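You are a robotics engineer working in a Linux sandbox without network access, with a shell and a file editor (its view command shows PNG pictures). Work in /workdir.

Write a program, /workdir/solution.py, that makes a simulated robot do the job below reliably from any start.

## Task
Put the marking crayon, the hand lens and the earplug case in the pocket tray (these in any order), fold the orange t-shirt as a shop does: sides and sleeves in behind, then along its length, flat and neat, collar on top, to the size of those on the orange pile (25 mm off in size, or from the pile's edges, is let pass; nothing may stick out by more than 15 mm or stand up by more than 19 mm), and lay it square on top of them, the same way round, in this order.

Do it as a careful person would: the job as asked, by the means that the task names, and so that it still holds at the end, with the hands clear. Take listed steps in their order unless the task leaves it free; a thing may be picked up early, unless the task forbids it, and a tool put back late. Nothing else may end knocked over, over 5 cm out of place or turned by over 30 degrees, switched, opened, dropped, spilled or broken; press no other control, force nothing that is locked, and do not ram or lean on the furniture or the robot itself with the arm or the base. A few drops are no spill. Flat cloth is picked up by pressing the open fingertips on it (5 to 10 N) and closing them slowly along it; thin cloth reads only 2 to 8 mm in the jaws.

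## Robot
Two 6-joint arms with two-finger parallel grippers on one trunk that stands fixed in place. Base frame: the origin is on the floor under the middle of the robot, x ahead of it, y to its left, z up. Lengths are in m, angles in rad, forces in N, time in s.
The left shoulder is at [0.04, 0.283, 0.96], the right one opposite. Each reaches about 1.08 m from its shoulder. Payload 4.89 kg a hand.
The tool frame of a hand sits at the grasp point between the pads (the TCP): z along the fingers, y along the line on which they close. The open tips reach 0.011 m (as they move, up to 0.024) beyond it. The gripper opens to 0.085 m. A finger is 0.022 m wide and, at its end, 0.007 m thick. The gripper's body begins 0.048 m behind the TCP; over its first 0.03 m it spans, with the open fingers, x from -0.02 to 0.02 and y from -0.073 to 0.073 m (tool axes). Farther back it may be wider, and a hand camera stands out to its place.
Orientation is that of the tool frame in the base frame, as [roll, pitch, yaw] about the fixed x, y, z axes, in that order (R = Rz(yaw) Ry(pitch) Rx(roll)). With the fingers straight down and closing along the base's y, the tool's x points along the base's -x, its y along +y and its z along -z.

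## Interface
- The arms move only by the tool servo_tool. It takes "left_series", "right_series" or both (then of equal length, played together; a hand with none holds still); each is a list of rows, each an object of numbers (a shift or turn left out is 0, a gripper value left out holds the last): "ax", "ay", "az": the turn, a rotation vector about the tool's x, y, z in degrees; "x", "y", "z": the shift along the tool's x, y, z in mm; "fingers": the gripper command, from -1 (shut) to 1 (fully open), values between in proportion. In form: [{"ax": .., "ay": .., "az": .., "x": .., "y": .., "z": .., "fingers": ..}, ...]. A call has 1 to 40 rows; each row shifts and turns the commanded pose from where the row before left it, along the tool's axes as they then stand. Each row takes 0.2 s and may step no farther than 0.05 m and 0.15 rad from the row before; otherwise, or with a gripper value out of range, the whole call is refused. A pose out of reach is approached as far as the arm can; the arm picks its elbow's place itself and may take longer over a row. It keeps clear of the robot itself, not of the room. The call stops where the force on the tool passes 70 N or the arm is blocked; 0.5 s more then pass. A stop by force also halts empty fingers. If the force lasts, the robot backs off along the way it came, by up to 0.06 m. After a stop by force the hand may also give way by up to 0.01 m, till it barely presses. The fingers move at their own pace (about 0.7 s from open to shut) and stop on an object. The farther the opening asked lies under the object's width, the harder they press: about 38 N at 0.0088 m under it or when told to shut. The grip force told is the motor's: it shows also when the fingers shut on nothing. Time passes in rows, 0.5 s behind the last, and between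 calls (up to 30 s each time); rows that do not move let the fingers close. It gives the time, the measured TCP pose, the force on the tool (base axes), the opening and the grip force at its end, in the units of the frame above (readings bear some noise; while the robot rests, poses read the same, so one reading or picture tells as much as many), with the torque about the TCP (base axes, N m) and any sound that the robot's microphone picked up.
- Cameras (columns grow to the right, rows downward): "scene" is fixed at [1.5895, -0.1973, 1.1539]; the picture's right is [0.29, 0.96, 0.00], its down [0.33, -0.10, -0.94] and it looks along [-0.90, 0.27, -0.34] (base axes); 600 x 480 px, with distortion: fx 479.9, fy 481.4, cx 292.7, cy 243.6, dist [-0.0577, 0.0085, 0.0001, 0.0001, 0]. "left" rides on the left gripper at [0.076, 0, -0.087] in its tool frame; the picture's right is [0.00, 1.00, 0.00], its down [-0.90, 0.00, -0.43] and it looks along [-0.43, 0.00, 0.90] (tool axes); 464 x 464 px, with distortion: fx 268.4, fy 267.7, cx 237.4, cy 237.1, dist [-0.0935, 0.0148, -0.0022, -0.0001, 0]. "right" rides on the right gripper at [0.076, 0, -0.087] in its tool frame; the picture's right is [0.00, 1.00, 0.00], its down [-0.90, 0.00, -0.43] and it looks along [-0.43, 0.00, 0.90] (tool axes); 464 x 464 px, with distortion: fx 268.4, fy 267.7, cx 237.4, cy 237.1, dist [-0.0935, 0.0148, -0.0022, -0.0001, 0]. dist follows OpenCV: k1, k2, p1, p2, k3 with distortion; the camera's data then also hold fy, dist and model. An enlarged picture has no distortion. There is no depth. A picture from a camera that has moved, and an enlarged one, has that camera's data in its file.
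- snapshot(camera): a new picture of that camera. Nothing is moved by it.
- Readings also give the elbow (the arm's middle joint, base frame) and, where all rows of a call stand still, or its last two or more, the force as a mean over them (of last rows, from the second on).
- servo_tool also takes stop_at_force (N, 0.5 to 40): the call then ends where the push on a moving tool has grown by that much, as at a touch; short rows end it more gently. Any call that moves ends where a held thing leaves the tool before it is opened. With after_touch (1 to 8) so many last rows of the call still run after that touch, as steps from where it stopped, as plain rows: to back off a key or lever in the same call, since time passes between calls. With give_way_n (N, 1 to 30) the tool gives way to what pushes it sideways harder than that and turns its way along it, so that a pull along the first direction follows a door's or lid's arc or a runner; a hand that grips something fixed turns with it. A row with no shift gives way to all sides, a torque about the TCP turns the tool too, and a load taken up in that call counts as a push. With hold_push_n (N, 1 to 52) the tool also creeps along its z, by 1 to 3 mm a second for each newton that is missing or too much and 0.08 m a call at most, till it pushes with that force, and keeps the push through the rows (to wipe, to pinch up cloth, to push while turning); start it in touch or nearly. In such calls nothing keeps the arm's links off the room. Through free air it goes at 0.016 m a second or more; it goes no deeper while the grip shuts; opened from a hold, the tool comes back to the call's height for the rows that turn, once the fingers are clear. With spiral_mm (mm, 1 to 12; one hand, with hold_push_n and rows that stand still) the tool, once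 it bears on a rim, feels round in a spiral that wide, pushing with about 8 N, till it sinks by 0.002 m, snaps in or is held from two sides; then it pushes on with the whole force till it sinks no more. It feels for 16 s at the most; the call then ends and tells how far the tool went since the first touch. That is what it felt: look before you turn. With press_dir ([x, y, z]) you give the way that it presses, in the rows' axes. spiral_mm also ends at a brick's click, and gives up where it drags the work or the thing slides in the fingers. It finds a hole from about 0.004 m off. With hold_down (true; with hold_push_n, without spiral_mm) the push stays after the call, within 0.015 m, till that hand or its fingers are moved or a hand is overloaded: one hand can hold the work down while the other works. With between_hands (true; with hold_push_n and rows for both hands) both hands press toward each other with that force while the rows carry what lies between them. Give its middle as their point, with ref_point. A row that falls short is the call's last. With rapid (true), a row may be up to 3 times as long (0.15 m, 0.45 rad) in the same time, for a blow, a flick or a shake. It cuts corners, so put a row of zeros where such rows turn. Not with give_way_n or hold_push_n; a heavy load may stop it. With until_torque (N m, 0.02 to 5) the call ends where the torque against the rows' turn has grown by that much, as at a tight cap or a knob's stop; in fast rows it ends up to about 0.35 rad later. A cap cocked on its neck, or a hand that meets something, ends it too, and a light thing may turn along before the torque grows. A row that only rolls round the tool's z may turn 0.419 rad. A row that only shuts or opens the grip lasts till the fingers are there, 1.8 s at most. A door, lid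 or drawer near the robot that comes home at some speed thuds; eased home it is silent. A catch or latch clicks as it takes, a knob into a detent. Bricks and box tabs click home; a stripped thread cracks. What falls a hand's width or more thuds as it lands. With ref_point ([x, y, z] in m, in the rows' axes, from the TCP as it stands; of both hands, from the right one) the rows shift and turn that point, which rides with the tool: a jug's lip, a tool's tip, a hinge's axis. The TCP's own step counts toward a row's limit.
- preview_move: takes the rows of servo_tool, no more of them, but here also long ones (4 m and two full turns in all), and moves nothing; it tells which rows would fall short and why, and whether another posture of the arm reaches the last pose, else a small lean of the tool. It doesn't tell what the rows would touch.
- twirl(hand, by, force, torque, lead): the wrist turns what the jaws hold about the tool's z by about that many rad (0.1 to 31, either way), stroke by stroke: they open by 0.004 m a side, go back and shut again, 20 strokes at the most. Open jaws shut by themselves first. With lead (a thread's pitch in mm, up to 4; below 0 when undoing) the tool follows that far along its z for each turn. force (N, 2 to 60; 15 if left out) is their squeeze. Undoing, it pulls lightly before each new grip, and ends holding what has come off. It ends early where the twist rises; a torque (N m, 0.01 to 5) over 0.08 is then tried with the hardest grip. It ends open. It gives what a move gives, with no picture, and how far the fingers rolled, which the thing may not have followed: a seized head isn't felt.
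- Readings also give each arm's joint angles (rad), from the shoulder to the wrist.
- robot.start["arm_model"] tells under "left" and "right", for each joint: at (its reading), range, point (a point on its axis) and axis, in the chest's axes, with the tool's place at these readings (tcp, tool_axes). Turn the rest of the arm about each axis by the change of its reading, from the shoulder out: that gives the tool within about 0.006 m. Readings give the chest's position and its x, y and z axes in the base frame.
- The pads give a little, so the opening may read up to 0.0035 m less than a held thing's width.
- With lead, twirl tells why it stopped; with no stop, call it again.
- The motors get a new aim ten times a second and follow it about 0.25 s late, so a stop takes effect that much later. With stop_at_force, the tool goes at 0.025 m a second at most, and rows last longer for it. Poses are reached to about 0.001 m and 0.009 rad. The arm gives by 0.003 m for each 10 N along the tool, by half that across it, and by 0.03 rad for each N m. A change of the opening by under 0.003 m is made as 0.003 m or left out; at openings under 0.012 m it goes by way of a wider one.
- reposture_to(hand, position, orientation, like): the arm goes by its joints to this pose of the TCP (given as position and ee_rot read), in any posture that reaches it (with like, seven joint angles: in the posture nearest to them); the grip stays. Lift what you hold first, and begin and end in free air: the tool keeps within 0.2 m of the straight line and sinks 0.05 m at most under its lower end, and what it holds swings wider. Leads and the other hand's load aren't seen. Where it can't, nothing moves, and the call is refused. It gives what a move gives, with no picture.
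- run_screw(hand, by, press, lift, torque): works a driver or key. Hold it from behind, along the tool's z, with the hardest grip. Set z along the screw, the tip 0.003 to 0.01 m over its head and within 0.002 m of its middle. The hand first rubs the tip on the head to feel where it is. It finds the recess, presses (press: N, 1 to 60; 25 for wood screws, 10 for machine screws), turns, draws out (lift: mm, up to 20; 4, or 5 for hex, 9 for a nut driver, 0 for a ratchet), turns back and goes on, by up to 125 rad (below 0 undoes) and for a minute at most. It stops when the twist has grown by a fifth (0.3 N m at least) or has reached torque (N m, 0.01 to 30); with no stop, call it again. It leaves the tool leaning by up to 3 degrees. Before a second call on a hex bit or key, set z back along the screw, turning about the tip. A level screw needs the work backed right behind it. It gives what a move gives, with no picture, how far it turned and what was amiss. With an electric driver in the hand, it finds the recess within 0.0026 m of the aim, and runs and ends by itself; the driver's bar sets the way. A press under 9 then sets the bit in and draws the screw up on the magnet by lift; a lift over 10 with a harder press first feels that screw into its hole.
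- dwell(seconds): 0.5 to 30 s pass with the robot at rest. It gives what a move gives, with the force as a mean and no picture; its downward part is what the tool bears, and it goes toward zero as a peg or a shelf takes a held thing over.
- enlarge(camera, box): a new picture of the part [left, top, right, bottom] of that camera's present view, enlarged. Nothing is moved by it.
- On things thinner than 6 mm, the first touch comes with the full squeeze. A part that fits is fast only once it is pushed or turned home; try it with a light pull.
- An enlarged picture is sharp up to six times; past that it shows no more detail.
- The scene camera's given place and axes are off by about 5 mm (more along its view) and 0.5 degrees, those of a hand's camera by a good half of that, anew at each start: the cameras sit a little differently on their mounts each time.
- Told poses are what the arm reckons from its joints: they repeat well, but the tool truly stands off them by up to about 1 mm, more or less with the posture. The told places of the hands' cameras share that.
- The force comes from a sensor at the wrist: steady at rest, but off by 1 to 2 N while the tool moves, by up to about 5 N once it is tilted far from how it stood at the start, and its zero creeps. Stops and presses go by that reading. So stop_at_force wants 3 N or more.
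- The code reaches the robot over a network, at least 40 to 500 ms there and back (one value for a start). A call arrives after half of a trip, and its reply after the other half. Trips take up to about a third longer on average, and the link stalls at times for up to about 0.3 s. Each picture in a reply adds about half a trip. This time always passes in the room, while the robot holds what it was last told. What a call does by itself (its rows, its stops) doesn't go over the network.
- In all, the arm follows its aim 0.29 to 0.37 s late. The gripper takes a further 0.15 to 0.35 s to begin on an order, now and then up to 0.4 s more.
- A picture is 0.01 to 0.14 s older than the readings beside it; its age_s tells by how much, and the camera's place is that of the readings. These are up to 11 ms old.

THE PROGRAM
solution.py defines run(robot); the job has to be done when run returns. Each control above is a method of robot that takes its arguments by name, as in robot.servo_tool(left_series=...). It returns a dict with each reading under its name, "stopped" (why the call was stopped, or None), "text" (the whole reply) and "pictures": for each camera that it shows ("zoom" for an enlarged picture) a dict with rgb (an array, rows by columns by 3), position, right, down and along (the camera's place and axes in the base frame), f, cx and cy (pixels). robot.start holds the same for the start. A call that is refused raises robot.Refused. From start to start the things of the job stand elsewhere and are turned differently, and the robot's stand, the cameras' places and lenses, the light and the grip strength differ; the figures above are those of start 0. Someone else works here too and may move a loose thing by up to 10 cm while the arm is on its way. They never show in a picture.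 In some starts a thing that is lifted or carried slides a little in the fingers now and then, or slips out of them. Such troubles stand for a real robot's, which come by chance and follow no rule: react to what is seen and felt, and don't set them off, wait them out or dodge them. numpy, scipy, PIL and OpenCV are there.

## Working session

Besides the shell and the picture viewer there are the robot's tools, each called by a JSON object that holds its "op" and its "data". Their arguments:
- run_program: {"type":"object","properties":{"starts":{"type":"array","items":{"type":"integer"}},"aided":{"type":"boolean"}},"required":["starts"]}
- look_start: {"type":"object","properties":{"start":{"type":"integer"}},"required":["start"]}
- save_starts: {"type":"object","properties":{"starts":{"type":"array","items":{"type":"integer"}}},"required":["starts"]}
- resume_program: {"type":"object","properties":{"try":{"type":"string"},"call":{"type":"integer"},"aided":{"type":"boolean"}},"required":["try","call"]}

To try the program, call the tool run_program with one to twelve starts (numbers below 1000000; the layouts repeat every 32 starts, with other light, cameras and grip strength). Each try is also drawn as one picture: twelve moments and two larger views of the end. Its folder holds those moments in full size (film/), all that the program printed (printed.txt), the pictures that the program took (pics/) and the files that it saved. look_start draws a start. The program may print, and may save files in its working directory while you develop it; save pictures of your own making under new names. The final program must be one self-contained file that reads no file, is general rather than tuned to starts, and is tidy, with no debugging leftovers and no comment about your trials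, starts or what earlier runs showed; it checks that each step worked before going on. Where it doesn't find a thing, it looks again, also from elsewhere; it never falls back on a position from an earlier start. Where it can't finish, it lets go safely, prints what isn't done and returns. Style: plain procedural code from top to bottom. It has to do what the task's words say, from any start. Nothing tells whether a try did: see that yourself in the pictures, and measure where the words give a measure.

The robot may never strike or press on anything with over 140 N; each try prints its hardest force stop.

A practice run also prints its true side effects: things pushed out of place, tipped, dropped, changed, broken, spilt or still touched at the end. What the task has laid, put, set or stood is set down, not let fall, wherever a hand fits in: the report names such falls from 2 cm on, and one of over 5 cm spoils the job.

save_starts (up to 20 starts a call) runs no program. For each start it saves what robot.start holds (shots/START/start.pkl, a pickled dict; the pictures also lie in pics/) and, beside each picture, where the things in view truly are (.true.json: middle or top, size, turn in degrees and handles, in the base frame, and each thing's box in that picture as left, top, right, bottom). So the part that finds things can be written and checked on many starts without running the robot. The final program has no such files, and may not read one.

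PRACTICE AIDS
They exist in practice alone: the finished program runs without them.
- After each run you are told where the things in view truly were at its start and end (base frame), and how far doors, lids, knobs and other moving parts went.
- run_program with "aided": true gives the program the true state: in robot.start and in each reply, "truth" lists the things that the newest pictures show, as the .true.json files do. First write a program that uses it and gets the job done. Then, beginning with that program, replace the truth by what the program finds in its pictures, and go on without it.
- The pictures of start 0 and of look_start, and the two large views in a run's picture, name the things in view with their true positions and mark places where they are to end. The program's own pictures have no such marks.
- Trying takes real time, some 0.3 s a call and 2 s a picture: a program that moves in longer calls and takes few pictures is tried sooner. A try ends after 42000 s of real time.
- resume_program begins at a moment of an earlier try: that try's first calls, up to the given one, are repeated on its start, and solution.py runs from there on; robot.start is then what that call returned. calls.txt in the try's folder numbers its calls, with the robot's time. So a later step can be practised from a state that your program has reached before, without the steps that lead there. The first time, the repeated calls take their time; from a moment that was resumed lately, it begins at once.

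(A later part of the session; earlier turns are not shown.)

```bash
cd /workdir && cat src/c_items.py
```

```text
# ---------------------------------------------------------------- the small things


def find_places():
    """Finds the table's edge, the tray and the pile."""
    state.update(middle=-0.05, tray=None, pile=None)
    for shift in OTHER_VIEWS:
        pics = look_round(shift, 0.36)
        if shift == OTHER_VIEWS[0]:
            state["edge"] = find_table_edge(pics)
        note_places(pics)
        if state["tray"] and state["pile"]:
            state["home"] = dict(tray=state["tray"], pile=state["pile"])
            state["ends"] = (find_table_end(pics[1], corners_of(state["pile"])[:, 1].min() - 0.01, -1),
                             find_table_end(pics[0], corners_of(state["tray"])[:, 1].max() + 0.01, 1))
            state["middle"] = state["tray"]["centre"][1] - 0.43
            log("places", state["edge"], state["tray"], state["pile"])  #DBG
            return
    raise Trouble("the tray or the pile cannot be found")


def note_places(pics):
    state["tray"] = find_tray(pics[0]) or state["tray"]
    state["pile"] = find_pile(pics[1]) or state["pile"]


def on_table(view):
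    return ((view["x"] > state["edge"] + 0.004) & (view["y"] > state["pile"]["centre"][1] - 0.18)
            & (view["y"] < state["tray"]["centre"][1] + 0.16))


def clutter_in(view, item, others):
    """What a finger must not land on beside an item."""
    mask = coloured(view, "orange") | (coloured(view, "blue") & inside(state["tray"], view["xy"], 0.01))
    for other in others:
        mask |= inside(other, view["xy"], 0.002)
    return mask & ~inside(item, view["xy"], 0.003)


def grip_for(hand, item, view, others):
    """How the hand can take an item with both fingers clear of everything else, or None."""
    clutter = view["xy"][clutter_in(view, item, others)]
    options = [(0.0, 0, item["width"])]
    if item["length"] < 0.06:
        options.append((0.0, 90, item["length"]))
    options += [(share * item["length"], 0, item["width"]) for share in (0.16, -0.16, 0.3, -0.3)]
    for room in (0.022, 0.014):
        for along, turn, width in options:
            spot, yaw = spot_of(item, along), wrap(item["heading"] + turn, 180)
            fingers = dict(centre=spot, heading=yaw, length=0.022, width=width + room + 0.014)
            if inside(fingers, clutter, 0.003).sum() * view["res"] ** 2 < 1e-5:
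                pose = level_tips(hand, spot, 0.004, yaw, width, most=22 if hand == "left" else 34)
                if pose is not None:
                    return dict(pose=pose, width=width, gap=width + room, item=item)
    return None


def holds(hand, grip):
    return abs(gap_of(hand) - grip["width"]) < 0.4 * grip["width"]


def pick_up(hand, name, grip, others):
    """Looks at the item from close by and takes it. Returns the grip, or None."""
    travel({OTHER[hand]: parking(OTHER[hand])})
    for _ in range(3):
        travel({hand: leaned(hand, raised(grip["pose"], 0.095))}, {hand: FULL_GAP})
        before = grip["item"]["centre"]
        view = top_view([picture(hand)], 0.011, box_round(before, 0.15), 0.001)
        item = find_item(view, name, on_table(view))
        grip = item and grip_for(hand, item, view, others)
        log("close", hand, name, item, grip and grip["pose"])  #DBG
        if not grip:
            return None
        if np.linalg.norm(item["centre"] - before) < 0.025:
            break
    pose = grip["pose"]
    stopped = (move({hand: [leaned(hand, raised(pose, 0.06)), raised(pose, 0.026)]}, 0.03, {hand: grip["gap"]})
               or move({hand: [pose]}, 0.005, stop_at_force=6))
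    if stopped and where(hand)[2] > pose[2] + 0.005:
        if not lies_on_cloth(view, item):
            return None
        move({hand: [raised(where(hand), 0.005)]})
    set_gaps({hand: grip["width"] - 0.009})
    if holds(hand, grip):
        move({hand: [raised(where(hand), 0.015)]})
    log("picked", st())  #DBG
    if holds(hand, grip):
        return grip
    set_gaps({hand: FULL_GAP})
    return None


def lies_on_cloth(view, item):
    rim = inside(item, view["xy"], 0.02) & ~inside(item, view["xy"], 0.006) & view["seen"]
    return rim.any() and coloured(view, "orange")[rim].mean() > 0.7


def placing_pose(hand, grip, centre, direction, floor):
    """The pose that lays the held item at a spot, its length along the given heading."""
    pose, item = grip["pose"], grip["item"]
    turn = wrap(direction - item["heading"], 180)
    for turn in sorted((turn, turn - 180, turn + 180), key=lambda t: abs(pose[3] + t)):
        xy = centre + turned(pose[:2] - item["centre"], turn)
        place = make_pose(xy, pose[2] + floor, pose[3] + turn, turned(pose[4:], turn))
        if abs(place[3]) <= 125 and reachable(hand, place):
            return place
    return None


def carry_item(hand, grip, place):
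    """Takes the held item, low over the cloth, to above its place. Tells whether it is still held."""
    over = [leaned(hand, at_height(pose, grip["pose"][2] + 0.085)) for pose in (where(hand), place)]
    for _ in range(2):
        if move({hand: over}) and holds(hand, grip):
            over = over[1:]
        else:
            break
    return holds(hand, grip)


def set_down(hand, grip, place):
    if not move({hand: [raised(place, 0.025)]}, 0.03):
        move({hand: [raised(place, -0.002)]}, 0.005, stop_at_force=4)
    log("set down", place[2], st())  #DBG
    set_gaps({hand: grip["width"] + 0.016})
    move({hand: [leaned(hand, raised(where(hand), 0.06))]}, 0.03)


def tray_has_moved(pic):
    tray = state["tray"]
    view = top_view([pic], TRAY_HEIGHT / 2, box_round(tray["centre"], 0.25))
    blue = opened(view, coloured(view, "blue"), 0.006)
    bare = opened(view, view["seen"] & (view["saturation"] < 0.25) & (view["value"] > 0.6), 0.03)
    wrong = (blue & ~inside(tray, view["xy"], 0.018)) | (bare & inside(tray, view["xy"], -0.018))
    log("tray check", area_of(view, wrong))  #DBG
    return area_of(view, wrong) > 0.0015


def put_in_tray(name, grip):
    slot = 0.062 * (list(ITEMS).index(name) - 1)
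    for _ in range(3):
        tray = state["tray"]
        centre = tray["centre"] + slot * unit(tray["heading"])
        for lean in (1.0, 0.5, 0.0):
            place = placing_pose("left", dict(grip, pose=grip["pose"] * [1, 1, 1, 1, lean, lean]), centre, tray["heading"] + 90, 0.004)
            if place is not None:
                break
        else:
            raise Trouble("the tray is out of reach")
        if not carry_item("left", grip, place):
            return
        if not tray_has_moved(picture("left")):
            break
        move({"left": [leaned("left", make_pose(tray["centre"] - [0.06, 0], 1.12, 0, (8, 0)))]})
        state["tray"] = find_tray(picture("left")) or tray
    set_down("left", grip, place)


def hand_over(grip, view, others):
    """Lays what the right hand holds on a free spot that the left hand reaches."""
    clutter = clutter_in(view, grip["item"], others) | ~view["seen"]
    room = ndimage.distance_transform_edt(~clutter) * view["res"]
    left, right = [np.linalg.norm(view["xy"] - [0.06, 0.42 * SIDE[hand]], axis=2) for hand in HANDS]
    cost = (2 * np.maximum(left - 0.9, 0) + 30 * np.maximum(0.055 - room, 0) + 0.5 * view["y"]
            + 9 * ((view["x"] < state["edge"] + 0.05) | (left > 0.985) | (right > 0.88)))
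    spot = view["xy"][np.unravel_index(np.argmin(cost), cost.shape)]
    place = placing_pose("right", grip, spot, outward_of("left", spot), 0.0)
    log("relay", spot, place)  #DBG
    if place is None:
        place = grip["pose"]
    if carry_item("right", grip, place):
        set_down("right", grip, place)


def slide_clear(item, view, others):
    """Slides an item that cannot be gripped where it lies to a freer and nearer spot, with a fingertip on it."""
    hand = "right" if item["centre"][1] < state["middle"] + 0.1 else "left"
    clutter = view["xy"][clutter_in(view, item, others)]

    def merit(step):
        room = [np.linalg.norm(clutter - item["centre"] - share * step, axis=1).min(initial=0.06) for share in (0.4, 1)]
        spot = item["centre"] + step
        reach = np.linalg.norm(spot - [0.06, 0.42 * SIDE[hand]])
        return sum(room) - max(reach - 0.9, 0) - (spot[0] < state["edge"] + 0.05)

    step = max((0.05 * unit(angle) for angle in range(0, 360, 20)), key=merit)
    start = tips_at(hand, item["centre"], 0.06, wrap(outward_of(hand, item["centre"]), 180))
    log("slide", item, step)  #DBG
    travel({OTHER[hand]: parking(OTHER[hand])})
    travel({hand: start}, {hand: 0.0})
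    if move({hand: [raised(start, -0.052)]}, 0.005, stop_at_force=3):
        move({hand: [where(hand) + np.r_[step, 0, 0, 0, 0]]}, 0.008, hold_push_n=4)


def stow_items():
    """Puts the small things in the tray; what the left hand cannot reach, the right hand brings to it."""
    misses, last_seen = 0, {}
    for _ in range(20):
        state["tag"] = "I"  #DBG
        pics = look_round(OTHER_VIEWS[misses % len(OTHER_VIEWS)])
        note_places(pics)
        view = top_view(pics, 0.012)
        found = {name: find_item(view, name, on_table(view)) for name in ITEMS}
        loose = {name: item for name, item in found.items() if item and not inside(state["tray"], item["centre"], -0.01)}
        log("items", {n: i and (np.round(i["centre"], 3).tolist(), round(i["heading"])) for n, i in found.items()}, list(loose), state["score"])  #DBG
        if not loose and all(found.values()):
            return
        misses += not loose
        last_seen.update({name: item for name, item in found.items() if item})
        others = {name: [item for other, item in last_seen.items() if other != name] for name in loose}
        plans = ((hand, name, grip_for(hand, item, view, others[name])) for hand in HANDS for name, item in loose.items())
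        hand, name, grip = next((plan for plan in plans if plan[2]), (None, next(iter(loose), None), None))
        if grip:
            grip = pick_up(hand, name, grip, others[name])
            if grip and hand == "left":
                put_in_tray(name, grip)
            elif grip:
                hand_over(grip, view, others[name])
            else:
                misses += 1
        elif name:
            slide_clear(loose[name], view, others[name])
    raise Trouble("not all of the small things could be put in the tray")
```

```bash
cd /workdir && cat src/d_cloth.py
```

```text
# ---------------------------------------------------------------- making room


def look_over(xy, hand=None):
    """A picture from high over a spot, with the other hand out of the way."""
    hand = hand or ("left" if xy[1] > 0.05 else "right")
    travel({hand: look_down(hand, xy[1], min(xy[0] - 0.13, 0.8)), OTHER[hand]: parking(OTHER[hand])},
           {hand: FULL_GAP for hand in HANDS})
    return picture(hand)


def tray_side():
    return corners_of(state["tray"])[:, 1].min()


def pile_side():
    return corners_of(state["pile"])[:, 1].max()


def look_at_tray(expected):
    for shift in OTHER_VIEWS:
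        tray = find_tray(look_over(expected + np.multiply(shift, 0.5), "left"))
        log("tray", tray)  #DBG
        if tray:
            state["tray"] = tray
            return
    raise Trouble("the tray cannot be made out")


def look_at_pile(expected, beside=None):
    for shift in OTHER_VIEWS:
        pile = find_pile(look_over(expected + np.multiply(shift, 0.5), "right"), expected, beside)
        log("pile", pile)  #DBG
        if pile:
            state["pile"] = pile
            return
    raise Trouble("the pile cannot be made out")


def draw_tray(goal):
    """Slides the tray sideways toward a spot, with the shut fingers inside its leading wall."""
    for _ in range(3):
        tray = state["tray"]
        distance = (goal - tray["centre"]) @ unit(tray["heading"] + 90)
        if abs(distance) < 0.015:
            return
        way = np.sign(distance) * unit(tray["heading"] + 90)
        inner = tray["centre"] + (tray["width"] / 2 - 0.024) * way
        poses = [tips_at("left", spot, 0.013, tray["heading"]) for spot in (inner, inner + (abs(distance) + 0.01) * way)]
        if any(pose is None for pose in poses):
            return
        travel({"left": leaned("left", raised(poses[0], 0.03))}, {"left": 0.0})
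        if not move({"left": [poses[0]]}, 0.005, stop_at_force=4):
            move({"left": [poses[1], poses[1] - np.r_[0.006 * way, 0, 0, 0, 0]]}, 0.012)
        log("tray drawn", st())  #DBG
        move({"left": [leaned("left", raised(where("left"), 0.05))]}, 0.025)
        look_at_tray(goal)


def draw_pile(goal, beside=None):
    """Slides the bare pile to a spot, with the open fingertips pressed on its middle."""
    for _ in range(3):
        centre = state["pile"]["centre"]
        if np.linalg.norm(goal - centre) < 0.012:
            return
        poses = [level_tips("right", spot, PILE_HEIGHT + 0.008, 0, FULL_GAP) for spot in (centre, goal)]
        if any(pose is None for pose in poses):
            raise Trouble("the pile is out of reach")
        lean = max(np.linalg.norm(pose[4:]) for pose in poses)
        travel({"left": parking("left")})
        travel({"right": level_tips("right", centre, PILE_HEIGHT + 0.008, 0, FULL_GAP, lean)}, {"right": FULL_GAP})
        play({"right": [where("right")] * 6}, hold_push_n=9)
        step = (goal - centre) * (1 + 0.005 / np.linalg.norm(goal - centre))
        move({"right": [where("right") + np.r_[step, 0, 0, 0, 0]]}, 0.02, hold_push_n=9)
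        log("drawn", st())  #DBG
        look_at_pile(goal, beside)


def push_pile_home():
    """Pushes the pile back to where it stood, with the fingertips against its foot."""
    home = state["home"]["pile"]
    for _ in range(5):
        pile = state["pile"]
        error = turned(home["centre"] - pile["centre"], -home["heading"])
        if np.abs(error).max() < 0.015 and abs(pile["heading"] - home["heading"]) < 12:
            return
        sideways = abs(error[1]) > 0.015
        face = (90 if error[1] > 0 else -90) if sideways else (0 if error[0] > 0 else 180)
        local = turned(error, -face)
        local[1] = np.clip(local[1], -0.25 * local[0], 0.25 * local[0])
        way, depth = home["heading"] + face, pile["width" if sideways else "length"] / 2
        step = turned(local, way)
        touch = pile["centre"] - turned([depth + 0.008, depth * local[1] / max(local[0], 0.01)], way)
        spots = (touch - 0.035 * unit(way), touch + step + 0.004 * unit(way))
        poses = [tips_at("right", spot, 0.005, wrap(way, 180), 24 * unit(way), FULL_GAP, way, 10) for spot in spots]
        log("push", error, poses)  #DBG
        if any(pose is None for pose in poses):
            return
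        travel({"right": raised(poses[0], 0.03)}, {"right": FULL_GAP})
        move({"right": [poses[0]]}, 0.015)
        move({"right": [poses[1]]}, 0.018)
        log("pushed", st())  #DBG
        move({"right": [where("right") - np.r_[0.03 * unit(way), -0.01, 0, 0, 0]]})
        look_at_pile(pile["centre"] + step)


def make_room():
    """Slides the tray, and if need be the pile, aside, so that the spread shirt fits where both hands reach it."""
    tray = state["tray"]
    hem = np.clip(pile_side() + SHIRT_LENGTH + 0.03, 0.33, 0.36)
    shift = min(hem + 0.035 - tray_side(), state["ends"][1] - 0.075 - tray["centre"][1], 0.16)
    if shift > 0.025:
        way = unit(tray["heading"] + 90)
        draw_tray(tray["centre"] + way * shift / way[1])
    hem = min(hem, tray_side() - 0.03)
    shift = min(pile_side() + SHIRT_LENGTH + 0.025 - hem, state["pile"]["centre"][1] - state["ends"][0] - 0.075)
    log("room", hem, shift, state["ends"])  #DBG
    if shift > 0.012:
        draw_pile(state["pile"]["centre"] - [0, shift])
    state["hem"] = min(max(hem, pile_side() + SHIRT_LENGTH + 0.015), tray_side() - 0.02)


# ---------------------------------------------------------------- handling cloth
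# Both hands hold the cloth along a line. A stage of that line is [x, y, height of its middle, half its
# length, heading from the right hand to the left, height of the left hand over the middle, lean (2)].


def stage(centre, height, half, direction=90.0, tilt=0.0, lean=(0.0, 0.0)):
    return np.r_[centre, height, half, direction, tilt, lean]


def stage_between(left, right):
    """The stage with the fingertips at these two points (x, y, height)."""
    line = np.subtract(left, right)
    middle = np.add(left, right) / 2
    return stage(middle[:2], middle[2], np.linalg.norm(line[:2]) / 2, heading(line) % 360, line[2] / 2)


def cloth_held():
    return all(gap_of(hand) > 0.0012 for hand in HANDS)


def pinch_pose(hand, spot, height, yaw, gap, lean):
    """Both fingertips level on a spot; the jaws are turned a little where the hand would not reach otherwise."""
    toward = np.sign(wrap(outward_of(hand, spot) - yaw, 180))
    poses = (level_tips(hand, spot, height, yaw + toward * twist, gap, lean) for twist in (0, 12, 24, 36))
    pose = next((pose for pose in poses if pose is not None), None)
    if pose is None:
        raise Trouble("the cloth lies out of reach")
    return pose


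def pinch(spots, yaws, heights, gaps, leans=(0, 0), press=9):
    """Pinches up the cloth at two spots (left, right). Returns the hold, or None with both hands open again."""
    poses = {hand: pinch_pose(hand, spots[i], heights[i], yaws[i], gaps[i], leans[i]) for i, hand in enumerate(HANDS)}
    log("pinch", np.round(spots, 3).tolist(), [np.round(p, 2).tolist() for p in poses.values()])  #DBG
    travel({hand: leaned(hand, raised(pose, 0.045)) for hand, pose in poses.items()}, dict(zip(HANDS, gaps)))
    move({hand: [pose] for hand, pose in poses.items()}, 0.025)
    if press:
        play({hand: [where(hand)] * 3 for hand in HANDS}, hold_push_n=press)
    log("down", st())  #DBG
    set_gaps({hand: 0.0 for hand in HANDS})
    log("shut", st())  #DBG
    play({hand: [raised(where(hand), rise) for rise in (0.008, 0.018, 0.019, 0.02, 0.021, 0.022)] for hand in HANDS},
         {hand: [0, 0, 0.0034, 0.0034, 0, 0] for hand in HANDS})
    log("held", st())  #DBG
    for _ in range(3):
        weak = [hand for hand in HANDS if reading(hand, "grip_force") < 12]
        if not weak:
            break
        play({hand: [raised(where(hand), rise) for rise in (0.0005, 0.001, 0.0015, 0.001, 0.0005, 0.0)] for hand in weak},
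             {hand: [0.0034, 0.0034, 0.0034, 0, 0, 0] for hand in weak})
        log("again", st())  #DBG
    if not cloth_held():
        move({hand: [raised(where(hand), -0.012)] for hand in HANDS})
        let_go(np.zeros(2))
        return None
    at = stage_between(*[np.r_[spot, where(hand)[2] - poses[hand][2] + height] for spot, height, hand in zip(spots, heights, HANDS)])
    at[4] = wrap(at[4] - 90) + 90
    return dict(stage=at, twist=[poses[hand][3] - at[4] for hand in HANDS], lean=[turned(poses[hand][4:], -at[4]) for hand in HANDS])


def hold_poses(hold, at):
    poses = {}
    for i, hand in enumerate(HANDS):
        xy = at[:2] + SIDE[hand] * at[3] * unit(at[4])
        poses[hand] = tips_at(hand, xy, at[2] + SIDE[hand] * at[5], hold["twist"][i] + at[4], turned(hold["lean"][i], at[4]) + at[6:])
    return poses


def can_hold(hold, at):
    return all(pose is not None for pose in hold_poses(hold, at).values())


def carry(hold, stages, step=0.042):
    """Takes the held line through the stages."""
    way, before = [], hold["stage"]
    for goal in stages:
        count = max(1, int(np.ceil(max(np.linalg.norm((goal - before)[:3]) / step, abs(goal[4] - before[4]) / 6))))
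        way += [before + (goal - before) * (i + 1) / count for i in range(count)]
        before = goal
    poses = [hold_poses(hold, at) for at in way]
    if any(pose is None for pair in poses for pose in pair.values()):
        log("UNREACHABLE", np.array(stages))  #DBG
        raise Trouble("the cloth would have to be carried out of reach")
    stopped = move({hand: [pair[hand] for pair in poses] for hand in HANDS}, 0.0495)
    if stopped or not cloth_held():
        raise Trouble("the cloth slipped or the hands were stopped")
    hold["stage"] = way[-1]


def pull_taut(hold, step, most):
    """Moves the hands apart until the cloth between them draws. Returns half their distance."""
    for _ in range(most):
        pull = (reading("right", "wrist_force") - reading("left", "wrist_force"))[:2] @ unit(hold["stage"][4]) / 2
        log("taut", hold["stage"][3] * 2, pull)  #DBG
        if pull > 1.8:
            break
        carry(hold, [hold["stage"] + [0, 0, 0, step / 2, 0, 0, 0, 0]])
    return hold["stage"][3]


def let_go(wipe, rise=0.012):
    """Opens both hands and draws them off the cloth, outward and up."""
    play({hand: [raised(where(hand), up) for up in (0.0005, 0.001, 0.0015, 0.002)] for hand in HANDS},
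         {hand: 0.03 for hand in HANDS})
    move({hand: [leaned(hand, where(hand) + np.r_[wipe, up, 0, 0, 0]) for up in (rise, 0.06)] for hand in HANDS}, 0.03)


def look_at_shirt(xy=None, height=0.006):
    xy = np.array([state["edge"] + 0.2, state["hem"] - SHIRT_LENGTH / 2]) if xy is None else xy
    for shift in OTHER_VIEWS:
        shirt = find_shirt([look_over(xy + shift)], height)
        film(state["tag"])  #DBG
        if shirt:
            return shirt
    raise Trouble("the shirt cannot be found")


def draw_over_edge(hold, y, far, direction=90.0):
    """Lowers the hanging shirt before the table and draws it flat over the table's edge."""
    edge, half = state["edge"], hold["stage"][3]
    while not can_hold(hold, stage((far + 0.035, y), 0.008, half, direction)) and far > edge + 0.3:
        far -= 0.005
    carry(hold, [stage((edge - 0.12, y), 0.1, half), stage((edge + 0.02, y), 0.05, half),
                 stage((edge + 0.27, y), 0.025, half, direction), stage((far, y), 0.008, half, direction)], 0.048)
    log("laid", where("left"), where("right"))  #DBG


# ---------------------------------------------------------------- folding


def spread_heap(shirt):
    """Lifts the heap by a shoulder and the hem corner of that side, and draws it flat, face up."""
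    points = shirt["points"]
    middle = points.mean(0)
    axis = heading(np.linalg.svd(points - middle, full_matrices=False)[2][0]) % 180
    local = turned(points - middle, -axis)
    along = local[:, 0].min() + V["d"]
    shoulder = middle + turned([along, local[np.abs(local[:, 0] - along) < 0.006, 1].max() - 0.022], axis)
    reach = local @ unit(-35)
    corner = middle + turned(local[reach > reach.max() - 0.025].mean(0), axis)
    hold = pinch((corner, shoulder), (axis - 180, axis), (0.003, V["h"]), (0.03, 0.04), press=0)
    if not hold:
        return
    edge, y = state["edge"], state["hem"] - 0.335
    hold["twist"] = [-180.0, 0.0]
    carry(hold, [hold["stage"] + [0, 0, 0.13, 0, 0, 0, 0, 0], stage((edge + 0.04, y), 0.5, 0.26), stage((edge - 0.13, y), 0.46, 0.27)], 0.048)
    half = pull_taut(hold, 0.016, 9)
    film("Ahang")  #DBG
    draw_over_edge(hold, state["hem"] - 0.02 - half, edge + 0.385, V["adir"])
    let_go(np.array([0.015, 0.0]))


def fold_first_side(shirt):
    """Hangs the shirt from its near fold line, so that this side falls behind, and draws it flat, face down."""
    points, edge = shirt["points"], state["edge"]
    near = points[:, 0].min()
    way, hem = edge_line(points, 90, -near - 0.34, -near - 0.1)
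    offset = np.percentile(shirt["ink"] @ unit(way + 90), 99.5) + state["size"][1] / 2 - PRINT_WIDTH / 2
    log("hem", way, hem, offset)  #DBG
    hold = pinch(ends_of(points, way + 90, offset, 0.017), (way - 180, way), (0.008, 0.008), (0.04, 0.04))
    if not hold:
        return
    x, half = hold["stage"][0], hold["stage"][3]
    y = state["hem"] - 0.017 - half
    carry(hold, [stage((x + 0.05, y), 0.15, half), stage((x + 0.05, y), 0.42, half), stage((edge - 0.12, y), 0.48, half + 0.002)], 0.048)
    pull_taut(hold, 0.005, 5)
    film("Bhang")  #DBG
    draw_over_edge(hold, y, edge + V["far"])
    let_go(np.array([V["wipe"], 0.0]), 0.004)


def fold_second_side(shirt):
    """Takes the open side by its hem corner and its sleeve, draws the shirt to the table's edge and folds that side over."""
    points, edge, gap = shirt["points"], state["edge"], 0.036
    top, hem = points[:, 1].min(), points[:, 1].max()
    way, far = edge_line(points, 0, top + 0.08, hem - 0.04)
    side = np.percentile(points[points[:, 1] > hem - 0.1] @ unit(way), 1)
    corner = ends_of(points, way, side + 0.015, 0.02)[1]
    outer = np.percentile(points[points[:, 1] < top + 0.3] @ unit(way), 1)
    sleeve = ends_of(points, way, max(outer + 0.03, np.array([edge + 0.028, top + 0.14]) @ unit(way)), 0.026)[0]
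    local = turned([corner, sleeve], -way)
    radius = far - state["size"][1] - local[:, 0] - gap / 2
    log("second", way, far, side, radius)  #DBG
    hold = pinch((corner, sleeve), (way - 90, way + 90), (0.008, 0.008), (gap, gap))
    if not hold:
        return
    ys = local[:, 1] - local[0, 1] + corner[1]

    def arc(angle, height):
        c, s = unit(angle)
        return stage_between(*[(edge + 0.017 - r * c, y, height + 0.75 * r * s) for r, y in zip(radius, ys)])

    carry(hold, [arc(0, 0.016)], 0.025)
    carry(hold, [arc(angle, 0.016) for angle in range(12, 181, 12)])
    film("Claid")  #DBG
    let_go(np.array([0.02, 0.0]))


def strip_of(shirt):
    """The shirt with its sides in, as a rectangle from collar to hem, and how far its sides stray from that."""
    points = shirt["points"]
    low, high = points[:, 1].min() + 0.07, points[:, 1].max() - 0.03
    near, far = edge_line(points, 180, -high, -low), edge_line(points, 0, low, high)
    way = (near[0] - 180 + far[0]) / 2 + 90
    local = turned(points, -way)
    ends = local[:, 0].min(), local[:, 0].max()
    slices = [local[np.abs(local[:, 0] - place) < 0.01, 1] for place in np.arange(ends[0] + 0.05, ends[1] - 0.02, 0.02)]
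    sides = np.array([(s.min(), s.max()) for s in slices if len(s)])
    typical = np.median(sides, 0)
    log("sides", np.round((sides - typical) * 1000).astype(int).T.tolist())  #DBG
    return dict(centre=turned([np.mean(ends), typical.mean()], way), heading=way, length=ends[1] - ends[0],
                width=typical[1] - typical[0], stray=np.abs(sides - typical).max(), points=points)


def end_spots(strip, end, inset):
    """The far and the near corner of the strip's collar end (0) or hem end (1), this far inside it."""
    across = strip["heading"] - 90
    middle = strip["centre"] @ unit(across)
    return [ends_of(strip["points"], across, middle + side * (strip["width"] / 2 - 0.026), inset)[end] for side in (1, -1)]


def fold_length(strip):
    """Takes the hem, draws the strip to where both hands reach its collar, and folds the hem over onto the shoulders."""
    length, way, gap = state["size"][0], strip["heading"], 0.055
    hold = pinch(end_spots(strip, 1, 0.016), (way - 90, way - 90), (0.011, 0.011), (gap, gap), (0, 30), 10)
    if not hold:
        return
    start, half, direction = hold["stage"][:2], hold["stage"][3] + 0.001, hold["stage"][4]
    hold["lean"][1] = turned((24, 20), way - 90 - direction)

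    def at(along, height):
        return stage(start + along * unit(way), height, half, direction)

    free = strip["length"] - 0.016 - gap / 2 - length
    shift = max(min(tray_side() - 0.03 - length, -0.1) + 0.5 - start[1], -0.15)
    while not can_hold(hold, at(shift + 0.02, 0.35)) and shift > -0.15:
        shift -= 0.01
    collar = max(shift - 0.5, 0.016 - strip["length"])
    carry(hold, [at(-0.02, 0.16), at(shift, 0.35)], 0.035)
    film("Dlift")  #DBG
    carry(hold, [at(collar + length, free - 0.01), at(collar + 0.19, 0.18)], 0.035)
    state["tag"] = "Dlook"  #DBG
    view = top_view([picture("right")], 0.008)
    places = (view["xy"] - start) @ unit(way)
    part = coloured(view, "orange") & (np.abs(places - collar) < 0.11) & ~hidden_by(view, state["pile"], PILE_HEIGHT, 0.01)
    found = blobs(view, opened(view, part, 0.006), 0.002)
    log("collar", collar, places[found[0]].min() if found else None, start, shift)  #DBG
    if found:
        collar = places[found[0]].min()
    end = collar + length - free + 0.006
    carry(hold, [at(end + 0.04, 0.08), at(end, 0.026)], 0.03)
    film("Dlaid")  #DBG
    let_go(-0.02 * unit(way))


def bring_pile(packet):
    """Slides the pile beside the folded shirt, where both hands reach over it."""
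    pile = state["pile"]
    y = corners_of(packet)[:, 1].min() - 0.035 - (pile_side() - pile["centre"][1])
    for x in np.arange(state["edge"] + 0.2, state["edge"] + 0.09, -0.01):
        corner = np.array([x, y]) + turned([pile["length"] / 2 - 0.03, pile["width"] / 2 - 0.026], pile["heading"])
        if tips_at("left", corner, PILE_HEIGHT + 0.01, pile["heading"] - 90, 30 * unit(pile["heading"] - 90), most=4) is not None:
            break
    draw_pile(np.array([x, y]), packet)


def stack(packet):
    """Takes the folded shirt by shoulders and hem, turns it in the air, and lays it face up on the pile."""
    way, gap = packet["heading"], V["egap"]
    far, near = end_spots(packet, 0, V["einset"])
    taken = np.mean([far, near], 0) @ unit(way) + gap / 2 - (packet["centre"] @ unit(way) - packet["length"] / 2)
    hang = packet["length"] - taken
    hold = pinch((near, far), (way - 90, way - 90), (0.022, 0.022), (gap, gap), (30, 0), 10)
    if not hold:
        return
    start, half, direction = hold["stage"][:2], hold["stage"][3] + 0.001, hold["stage"][4]
    pile = state["pile"]
    square = pile["heading"] + 90 + direction - way - 90

    def over_pile(along, height):
        return stage(spot_of(pile, along + 0.006 - packet["length"] / 2), PILE_HEIGHT + height, half, square)

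    carry(hold, [stage(start + 0.04 * unit(way), 0.14, half, direction), stage(start + 0.1 * unit(way), hang + 0.1, half, direction)], 0.035)
    film("Elift")  #DBG
    carry(hold, [over_pile(-0.025, hang + 0.06)], 0.03)
    film("Ehang")  #DBG
    carry(hold, [over_pile(-0.02, hang - 0.025), over_pile(hang - 0.09, 0.11), over_pile(hang - 0.03, 0.05), over_pile(hang - 0.003, 0.016)], 0.028)
    film("Elaid")  #DBG
    let_go(V["ewipe"] * unit(pile["heading"]), 0.004)
```

```bash
cd /workdir && cat src/e_run.py
```

```text
def run(robot):
    state.update(robot=robot, reply=robot.start, t0=time.time())
    state["aim"] = {hand: measured(hand) for hand in HANDS}
    i = int(os.getcwd().split("start")[-1]) // 32 % 12
    V.update(d=(0.025, 0.045, 0.065)[i % 3], h=(0.018, 0.008)[i // 3 % 2], adir=(90, 84)[i // 6], far=(0.44, 0.42)[i % 2], wipe=(0.02, 0.045)[i // 2 % 2],
             egap=(0.055, 0.07)[i % 2], einset=(0.024, 0.03)[i % 2], ewipe=(0.025, 0.055)[i // 2 % 2])
    log(i, V)
    try:
        find_places()
        state["size"] = (0.361, 0.28)
        try:
            stow_items()
        except Trouble as e:
            log("ITEMS FAIL", e)
        state["tag"] = "R"
        make_room()
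        state["tag"] = "H"
        spread_heap(look_at_shirt(np.array([0.8, state["home"]["tray"]["centre"][1] - 0.38]), 0.01))
        state["tag"] = "A"
        fold_first_side(look_at_shirt())
        state["tag"] = "B"
        fold_second_side(look_at_shirt())
        state["tag"] = "C"
        strip = strip_of(look_at_shirt()); log("strip", dict(strip, points=0))
        fold_length(strip)
        state["tag"] = "D"
        packet = strip_of(look_at_shirt(np.array([state["edge"] + 0.16, 0.05]), 0.012)); log("packet", dict(packet, points=0))
        state["tag"] = "P"
        bring_pile(packet)
        stack(packet)
        for tag in ("E", "F"):
            state["tag"] = tag
            view = top_view([look_over(state["pile"]["centre"], "right")], PILE_HEIGHT + 0.012, (0.4, 1.16, -1.0, 0.9))
            cv2.imwrite(tag + ".png", np.clip(view["rgb"][..., ::-1] * 170, 0, 255).astype(np.uint8)); film(tag)
            if tag == "E":
                push_pile_home()
        draw_tray(state["home"]["tray"]["centre"])
    except Exception:
        import traceback; log("FAIL", traceback.format_exc()[-700:], st()); film("X")
```

```bash
cd /workdir && cat dev/sheet.py dev/big.py dev/fake.py dev/caps.py | head -220; ls runs | tr '\n' ' '; ls runs/013_start668
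```

```text
"""python3 dev/sheet.py RUN out.png tag1,tag2,... [starts] [H] [cols]: rows=starts, cols=tags (png = ortho, else scene pkl)"""
import sys,glob,pickle,cv2,numpy as np,os
run,out,tags=sys.argv[1:4]; tags=tags.split(',')
ds=sorted(glob.glob(f'/workdir/runs/{run}_start*'),key=lambda d:int(d.split('start')[-1]))
if len(sys.argv)>4 and sys.argv[4]!='all': ds=[f'/workdir/runs/{run}_start{s}' for s in sys.argv[4].split(',')]
H=int(sys.argv[5]) if len(sys.argv)>5 else 200
cols=int(sys.argv[6]) if len(sys.argv)>6 else len(tags)
W=int(H*1.4); cells=[]
for d in ds:
    yt=0.38
    try:
        import re
        l=[l for l in open(d+'/log.txt') if ' places ' in l][0]
        yt=float(re.findall(r'array\(\[\s*([-\d.]+)\s*,\s*([-\d.]+)',l)[0][1])
    except Exception: pass
    for t in tags:
        im=np.zeros((H,W,3),np.uint8)
        if os.path.exists(f'{d}/{t}.png'):
            a=cv2.imread(f'{d}/{t}.png')
            if a.shape[:2]==(380,950):
                yc=0.0
                if t[0] in 'EF':
                    m=cv2.inRange(cv2.cvtColor(a,cv2.COLOR_BGR2HSV),(2,110,40),(17,255,255))>0
                    if m.any(): yc=np.median(np.nonzero(m)[1])*0.002-1.0
                c=int(np.clip((yc+1.0)/0.002,217,950-217))
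                a=a[25:335,c-217:c+217]
            im=cv2.resize(a,(W,H),interpolation=cv2.INTER_AREA if H<310 else cv2.INTER_CUBIC)
        else:
            fs=sorted(glob.glob(f'{d}/p*_{t}_scene.pkl'))
            if fs:
                pic=pickle.load(open(fs[-1],'rb'))[0]
                q=np.array([0.72,0.0,0.88])-pic['position']; z=q@pic['along']
                u,v=pic['cx']+pic['f']*(q@pic['right'])/z,pic['cy']+pic['f']*(q@pic['down'])/z
                big=any(k in t for k in ('hang','lift','over'))
                hh=min(235,int(pic['f']*(0.36 if big else 0.27)/z))
                if big: v-=hh*0.3
                a=cv2.getRectSubPix(np.ascontiguousarray(pic['rgb'][:,:,::-1]),(int(hh*2.8),2*hh),(float(u),float(v)))
                im=cv2.resize(a,(W,H),interpolation=cv2.INTER_AREA if H<2*hh else cv2.INTER_CUBIC)
        cv2.putText(im,d.split('start')[-1]+' '+t,(3,13),0,0.45,(0,0,0),3); cv2.putText(im,d.split('start')[-1]+' '+t,(3,13),0,0.45,(0,255,255),1)
        cells.append(im)
while len(cells)%cols: cells.append(cells[0]*0)
cv2.imwrite(out,np.vstack([np.hstack(cells[i:i+cols]) for i in range(0,len(cells),cols)]))
"""python3 dev/big.py out.png cols run_start:tag ... gridded ortho of survey pngs with truth marks"""
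import sys,glob,pickle,cv2,numpy as np
sys.path.insert(0,'/workdir/dev'); from view import *
ims=[]
for a in sys.argv[3:]:
    d,t=a.split(':'); d='/workdir/runs/'+d.replace('_','_start')
    fs=[f for f in sorted(glob.glob(f'{d}/p*_{t}_*.pkl')) if 'scene' not in f]
    y0=-0.45 if t[0]!='E' else -0.9
    box=(0.54,1.2,y0,y0+0.8); res=0.0016; z=0.746 if t[0]!='E' else 0.79
    pics=[pickle.load(open(f,'rb')) for f in fs]
    o=[ortho(p[0],z,*box,res) for p in pics]
    im=o[-1].copy()
    if len(o)>1: im[:,250:]=o[-2][:,250:]
    im=grid(im,box[0],box[2],res); mark(im,pics[-1][1],box[0],box[2],res)
    cv2.putText(im,a,(200,im.shape[0]-8),0,0.6,(0,255,255),2); ims.append(im)
c=int(sys.argv[2])
while len(ims)%c: ims.append(ims[0]*0)
cv2.imwrite(sys.argv[1],np.vstack([np.hstack(ims[i:i+c]) for i in range(0,len(ims),c)]))
"""offline stand-in: python3 dev/fake.py START...  (runs solution.py in tmp/fake_startN; checks rows, reach, arm clearance)"""
import sys,os,pickle,numpy as np,cv2,shutil,glob
from scipy.spatial.transform import Rotation as Rot
sys.path.insert(0,'/workdir/dev')
from lib0 import ray
import caps
from heapfit import fit,T
class Refused(Exception): pass
def rect(c,l,w,h):
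    a=np.radians(h); R=np.array([[np.cos(a),np.sin(a)],[-np.sin(a),np.cos(a)]])
    return np.array(c)+np.array([[-l,-w],[-l,w],[l,w],[l,-w]])/2@R
HEAP=[(.74,-.255),(.70,-.25),(.63,.02),(.645,.04),(.64,.27),(.775,.27),(.80,.283),(.825,.26),(.82,.22),(.875,.14),(.845,-.08),(.79,-.24)]
OR=(200,95,40)
class Fake:
    Refused=Refused
    def __init__(s,n):
        st=s.start=pickle.load(open(f'/workdir/shots/{n}/start.pkl','rb')); s.t=0; s.calls=0; s.worst=(9,); s.bad=[]; s.low={}
        s.p={h:np.array(st[h+'_position'],float) for h in('left','right')}
        s.R={h:Rot.from_euler('xyz',st[h+'_ee_rot']).as_matrix() for h in s.p}; s.g={h:.085 for h in s.p}; s.held={}
        t=T(n); s.heap=fit(n)[0](HEAP); s.edge=.63 if n in(4,6,17,18,28) else .58; c=t['orange t-shirt']['centre']
        q=t.get('pocket tray',dict(top=(.8,.7),yaw=-90)); s.tray=rect(q['top'][:2],.14,.22,q['yaw'])
        s.e1=q['top'][1]+.2
        s.pile=np.array([{0:.84,6:.96,14:.89}.get(n,c[0]+.06),c[1]-.575]); s.ph=(n*7)%20-10
        s.items={k:[np.array(t[k]['centre'][:2]),t[k]['yaw']+(0 if k=='earplug case' else 90)] for k in('marking crayon','earplug case','hand lens')}
    def rep(s,**k):
        r=dict(time=s.t,stopped=None,text='',pictures={}); s.calls+=1
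        for h in s.p:
            r.update({h+'_position':list(s.p[h]),h+'_ee_rot':list(Rot.from_matrix(s.R[h]).as_euler('xyz')),h+'_wrist_force':[0,-3*caps.SIDE[h],0],h+'_torque':[0,0,0],h+'_finger_gap':max(s.g[h]+(.009 if h in s.held else 0),.005),h+'_grip_force':30})
        r.update(k); return r
    def pose(s,h): return caps.pose_of(s.p[h],s.R[h])
    def servo_tool(s,left_series=None,right_series=None,**o):
        S={h:r for h,r in(('left',left_series),('right',right_series)) if r is not None}; n={len(r) for r in S.values()}
        assert len(n)==1 and 1<=max(n)<=40; k=3 if o.get('rapid') else 1; tag=G['state'].get('tag')
        for i in range(max(n)):
            for h,rows in S.items():
                r=rows[i]; d=np.array([r.get(a,0) for a in'xyz'])/1e3; w=np.radians([r.get('a'+a,0) for a in'xyz'])
                if np.linalg.norm(d)>.05*k or np.linalg.norm(w)>.15*k: raise Refused('row too long %s %s'%(d,w))
                a=s.pose(h); step=s.R[h]@d; s.p[h]=s.p[h]+step; s.R[h]=s.R[h]@Rot.from_rotvec(w).as_matrix(); b=s.pose(h)
                if not caps.reachable(h,b,-0.004): s.bad.append((tag,h,np.round(b,2).tolist()))
                tip=b[:2]+.02*s.R[h][:2,2]
                if h in s.held: it=s.items[s.held[h]]; it[0]=b[:2]+caps.turned(it[0]-a[:2],b[3]-a[3]); it[1]+=b[3]-a[3]
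                elif h=='left' and s.g[h]<.001 and b[2]<.785 and tag in('R','F') and abs(step[2])<.002: s.tray=s.tray+step[:2]*.9
                elif 'hold_push_n' in o and s.g[h]>.08: s.pile+=step[:2]
                elif 'hold_push_n' in o and s.g[h]<.001:
                    for it in s.items.values():
                        if np.linalg.norm(it[0]-tip)<.03: it[0]=it[0]+step[:2]
                elif s.g[h]>.08 and b[2]<.78 and np.abs(caps.turned(tip-s.pile,-s.ph))[0]<.187 and np.abs(caps.turned(tip-s.pile,-s.ph))[1]<.147: s.pile+=step[:2]
                if 'fingers' in r:
                    assert -1<=r['fingers']<=1; g=(r['fingers']+1)/2*.085
                    if g>s.g[h]: s.held.pop(h,0)
                    elif 0<g<s.g[h]-.015 and b[2]<.775 and tag=='I':
                        for k2,it in s.items.items():
                            if np.linalg.norm(it[0]-tip)<.035: s.held[h]=k2
                    s.g[h]=g
            c=caps.clearance(s.pose('left'),s.pose('right'))
            if c<s.worst[0]: s.worst=(float(round(c,3)),tag)
            if c<.05: s.low[(tag,s.calls)]=min(s.low.get((tag,s.calls),(9,)),(float(round(c,3)),i,max(n),np.round(s.pose('left'),2).tolist(),np.round(s.pose('right'),2).tolist(),caps.clearance(s.pose('left'),s.pose('right'),True)[1:]))
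        s.t+=.2*max(n)+.7
        return s.rep(stopped='as much as was asked') if o.get('stop_at_force')==3 else s.rep()
    def dwell(s,seconds): s.t+=seconds; return s.rep()
    def snapshot(s,camera):
        pic=dict(s.start['pictures'][camera]); s.t+=.3
        if camera!='scene':
            p,R=s.p[camera],s.R[camera]; S=G['state']; tag=S.get('tag','I'); e=s.edge
            pic.update(position=p+R@[.076,0,-.087],right=R@[0,1,0],down=R@[-.903,0,-.43],along=R@[-.43,0,.903])
            im=np.full((464,464,3),150,np.uint8)
            def poly(P,z,col):
                P=np.array(P); P=np.concatenate([np.linspace(a,b,12,endpoint=False) for a,b in zip(P,np.roll(P,-1,0))])
                u,v,_,_=G['project'](pic,np.c_[P,np.full(len(P),z)]); cv2.fillPoly(im,[np.round(np.clip(np.c_[u,v],-3000,3000)*8).astype(np.int32)],col,cv2.LINE_AA,3)
            poly(rect((e-.1,p[1]),.2,1.1,0),.74,(175,175,175)); poly(rect((.9,s.e1+.2),.8,.4,0),.74,(110,110,110)); poly(rect((.9,s.e1-1.39-.2),.8,.4,0),.74,(110,110,110)); poly(s.tray,.766,(50,85,170)); poly(rect(s.pile,.363,.283,s.ph),.772,OR)
            hem=S.get('hem',.3); y=hem-.342; INK=(70,50,120)
            if tag in('I','H','R',''): poly(s.heap,.75,OR)
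            elif tag=='A': poly(rect((e+.2,y),.4,.685,1),.746,OR); poly(rect((e+.19,y-.14),.186,.08,1),.746,INK)
            elif tag=='B':
                f=e+G['V']['far']+.015; poly(rect((f-.185,y),.37,.685,0),.746,OR); poly([(f-.36,y-.33),(max(f-.5,e),y-.27),(max(f-.5,e),y-.12),(f-.36,y-.08)],.746,OR)
            elif tag=='C': poly(rect((e+.157,y),.28,.685,-1),.746,OR)
            elif tag=='Dlook': poly(rect((e+.157,-.02),.28,.2,-1),.746,OR)
            elif tag in('D','P'): poly(rect((e+.157,.06),.28,.36,-1),.754,OR)
            for k,(c,h) in s.items.items():
                if k=='hand lens': poly(rect(c+.007*caps.unit(h),.04,.023,h),.752,(215,215,215)); poly([c-.018*caps.unit(h)+.012*caps.unit(a) for a in range(0,360,30)],.752,(25,25,25))
                else: poly(rect(c,*G['ITEMS'][k],h),.752,(220,190,30) if k[0]=='m' else (30,140,60))
            pic['rgb']=im
        return s.rep(pictures={camera:pic})
for n in map(int,sys.argv[1:]):
    d=f'/workdir/tmp/fake_start{n}'; shutil.rmtree(d,ignore_errors=True); os.makedirs(d); os.chdir(d)
    G={}; exec(compile(open('/workdir/solution.py').read(),'solution.py','exec'),G)
    r=Fake(n%32); G['run'](r); L=open('log.txt').read()
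    print(n,'sim %.0f s, %d calls, clear'%(r.t,r.calls),r.worst,'unreach',len(r.bad),r.bad[:1],'hem %.2f'%G['state'].get('hem',0),'slides',L.count('slide'),'looks',L.count('] items'),L[L.index('FAIL'):][-620:-250] if 'FAIL' in L else '')
    if os.environ.get('V'):
        for k,v in r.low.items(): print('   ',k,v)
    for f in glob.glob('*.pkl'): os.remove(f)
import numpy as np
G={}; exec(open('/workdir/src/a_base.py').read(),G); globals().update({k:v for k,v in G.items() if not k.startswith('__')})
def balls(hand,pose):
    axes=axes_of(pose); base=np.array([0.06,0.42*SIDE[hand],0.96]); offset=-0.133*SIDE[hand]
    wrist=pose[:3]-0.242*axes[:,2]; w=wrist-base; radius=np.hypot(w[0],w[1])
    across=np.r_[unit(heading(w)-np.degrees(np.arcsin(offset/radius))+90),0]
    outward=np.cross(axes[:,2],across); outward/=np.linalg.norm(outward)
    w2=wrist-0.1*outward; fe=w2-offset*across
    d=fe-base; L=min(np.linalg.norm(d),0.8169); a=(0.425**2-0.392**2+L*L)/(2*L); u=d/np.linalg.norm(d)
    up=np.cross(u,across); up*=np.sign(up[2]); elbow=base+a*u+np.sqrt(max(0.425**2-a*a,0))*up
    S=[(pose[:3]+0.02*axes[:,2],pose[:3]-0.05*axes[:,2],0.02),(pose[:3]-0.07*axes[:,2],wrist-0.02*axes[:,2],0.042),
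       (pose[:3]+axes@[0.076,0,-0.087],pose[:3]+axes@[0.076,0,-0.12],0.025),(wrist+0.02*outward,w2,0.042),(w2,fe,0.042),(fe,elbow,0.042)]
    return np.array([np.r_[p+(q-p)*t,r,i] for i,(p,q,r) in enumerate(S) for t in np.linspace(0,1,12)])
def clearance(l,r,why=False):
    A,B=balls('left',l),balls('right',r)
    D=np.linalg.norm(A[:,None,:3]-B[None,:,:3],axis=2)-A[:,None,3]-B[None,:,3]
    i,j=np.unravel_index(D.argmin(),D.shape)
    return (round(D.min(),3),int(A[i,4]),int(B[j,4])) if why else D.min()
if __name__=='__main__':
    import re
    for line in open('/workdir/runs/011_start0/log.txt'):
        m=re.match(r'\[\S+\] left (\S+) (\S+) (\S+) (\S+) \[(.*?)\] (.*)',line)
        if m:
            y,z,fl,nl=map(float,m.groups()[:4]); far=np.array(m.group(5).split(),float); k=re.search(r'\(row (\d+)',m.group(6)); k=int(k.group(1))-1 if k else 20
            print(y,z,fl,nl,k,clearance(far,make_pose((0.56+0.01*k,y),z,0,(nl,0)),True))
002_start1 004_start0 005_start0 006_start0 006_start128 006_start160 006_start32 006_start64 006_start96 007_start1 007_start14 007_start17 007_start20 007_start22 007_start25 007_start28 007_start29 007_start3 007_start4 007_start5 007_start6 008_start1 009_start3 010_start0 010_start128 010_start160 010_start192 010_start224 010_start256 010_start288 010_start32 010_start320 010_start352 010_start64 010_start96 011_start0 011_start128 011_start32 011_start64 012_start0 012_start101 012_start135 012_start169 012_start202 012_start235 012_start268 012_start301 012_start33 012_start334 012_start367 012_start66 013_start384 013_start419 013_start454 013_start481 013_start520 013_start549 013_start593 013_start622 013_start668 013_start694 013_start723 013_start765 A.png
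B.png
C.png
D.png
E.png
F.png
H.png
calls.txt
film
film.png
log.txt
p001__left.pkl
p002__right.pkl
p003__left.pkl
p004__right.pkl
p005_I_left.pkl
p006_I_right.pkl
p007_I_right.pkl
p008_I_left.pkl
p009_I_right.pkl
p010_I_left.pkl
p011_I_left.pkl
p012_I_left.pkl
p013_I_right.pkl
p014_I_right.pkl
p015_I_left.pkl
p016_I_right.pkl
p017_I_right.pkl
p018_I_left.pkl
p019_I_right.pkl
p020_I_left.pkl
p021_I_left.pkl
p022_I_left.pkl
p023_I_right.pkl
p024_I_right.pkl
p025_I_left.pkl
p026_I_right.pkl
p027_I_left.pkl
p028_I_right.pkl
p029_I_left.pkl
p030_I_left.pkl
p031_I_left.pkl
p032_I_right.pkl
p033_R_left.pkl
p034_R_left.pkl
p035_R_left.pkl
p036_H_right.pkl
p037_H_scene.pkl
p038_Ahang_scene.pkl
p039_A_right.pkl
p040_A_scene.pkl
p041_Bhang_scene.pkl
p042_B_right.pkl
p043_B_scene.pkl
p044_Claid_scene.pkl
p045_C_right.pkl
p046_C_scene.pkl
p047_Dlift_scene.pkl
p048_Dlook_right.pkl
p049_Dlaid_scene.pkl
p050_D_right.pkl
p051_D_scene.pkl
p052_P_right.pkl
p053_P_right.pkl
p054_E_right.pkl
p055_E_scene.pkl
p056_E_right.pkl
p057_E_right.pkl
p058_F_right.pkl
p059_F_scene.pkl
p060_F_left.pkl
pics
printed.txt
solution.py
```

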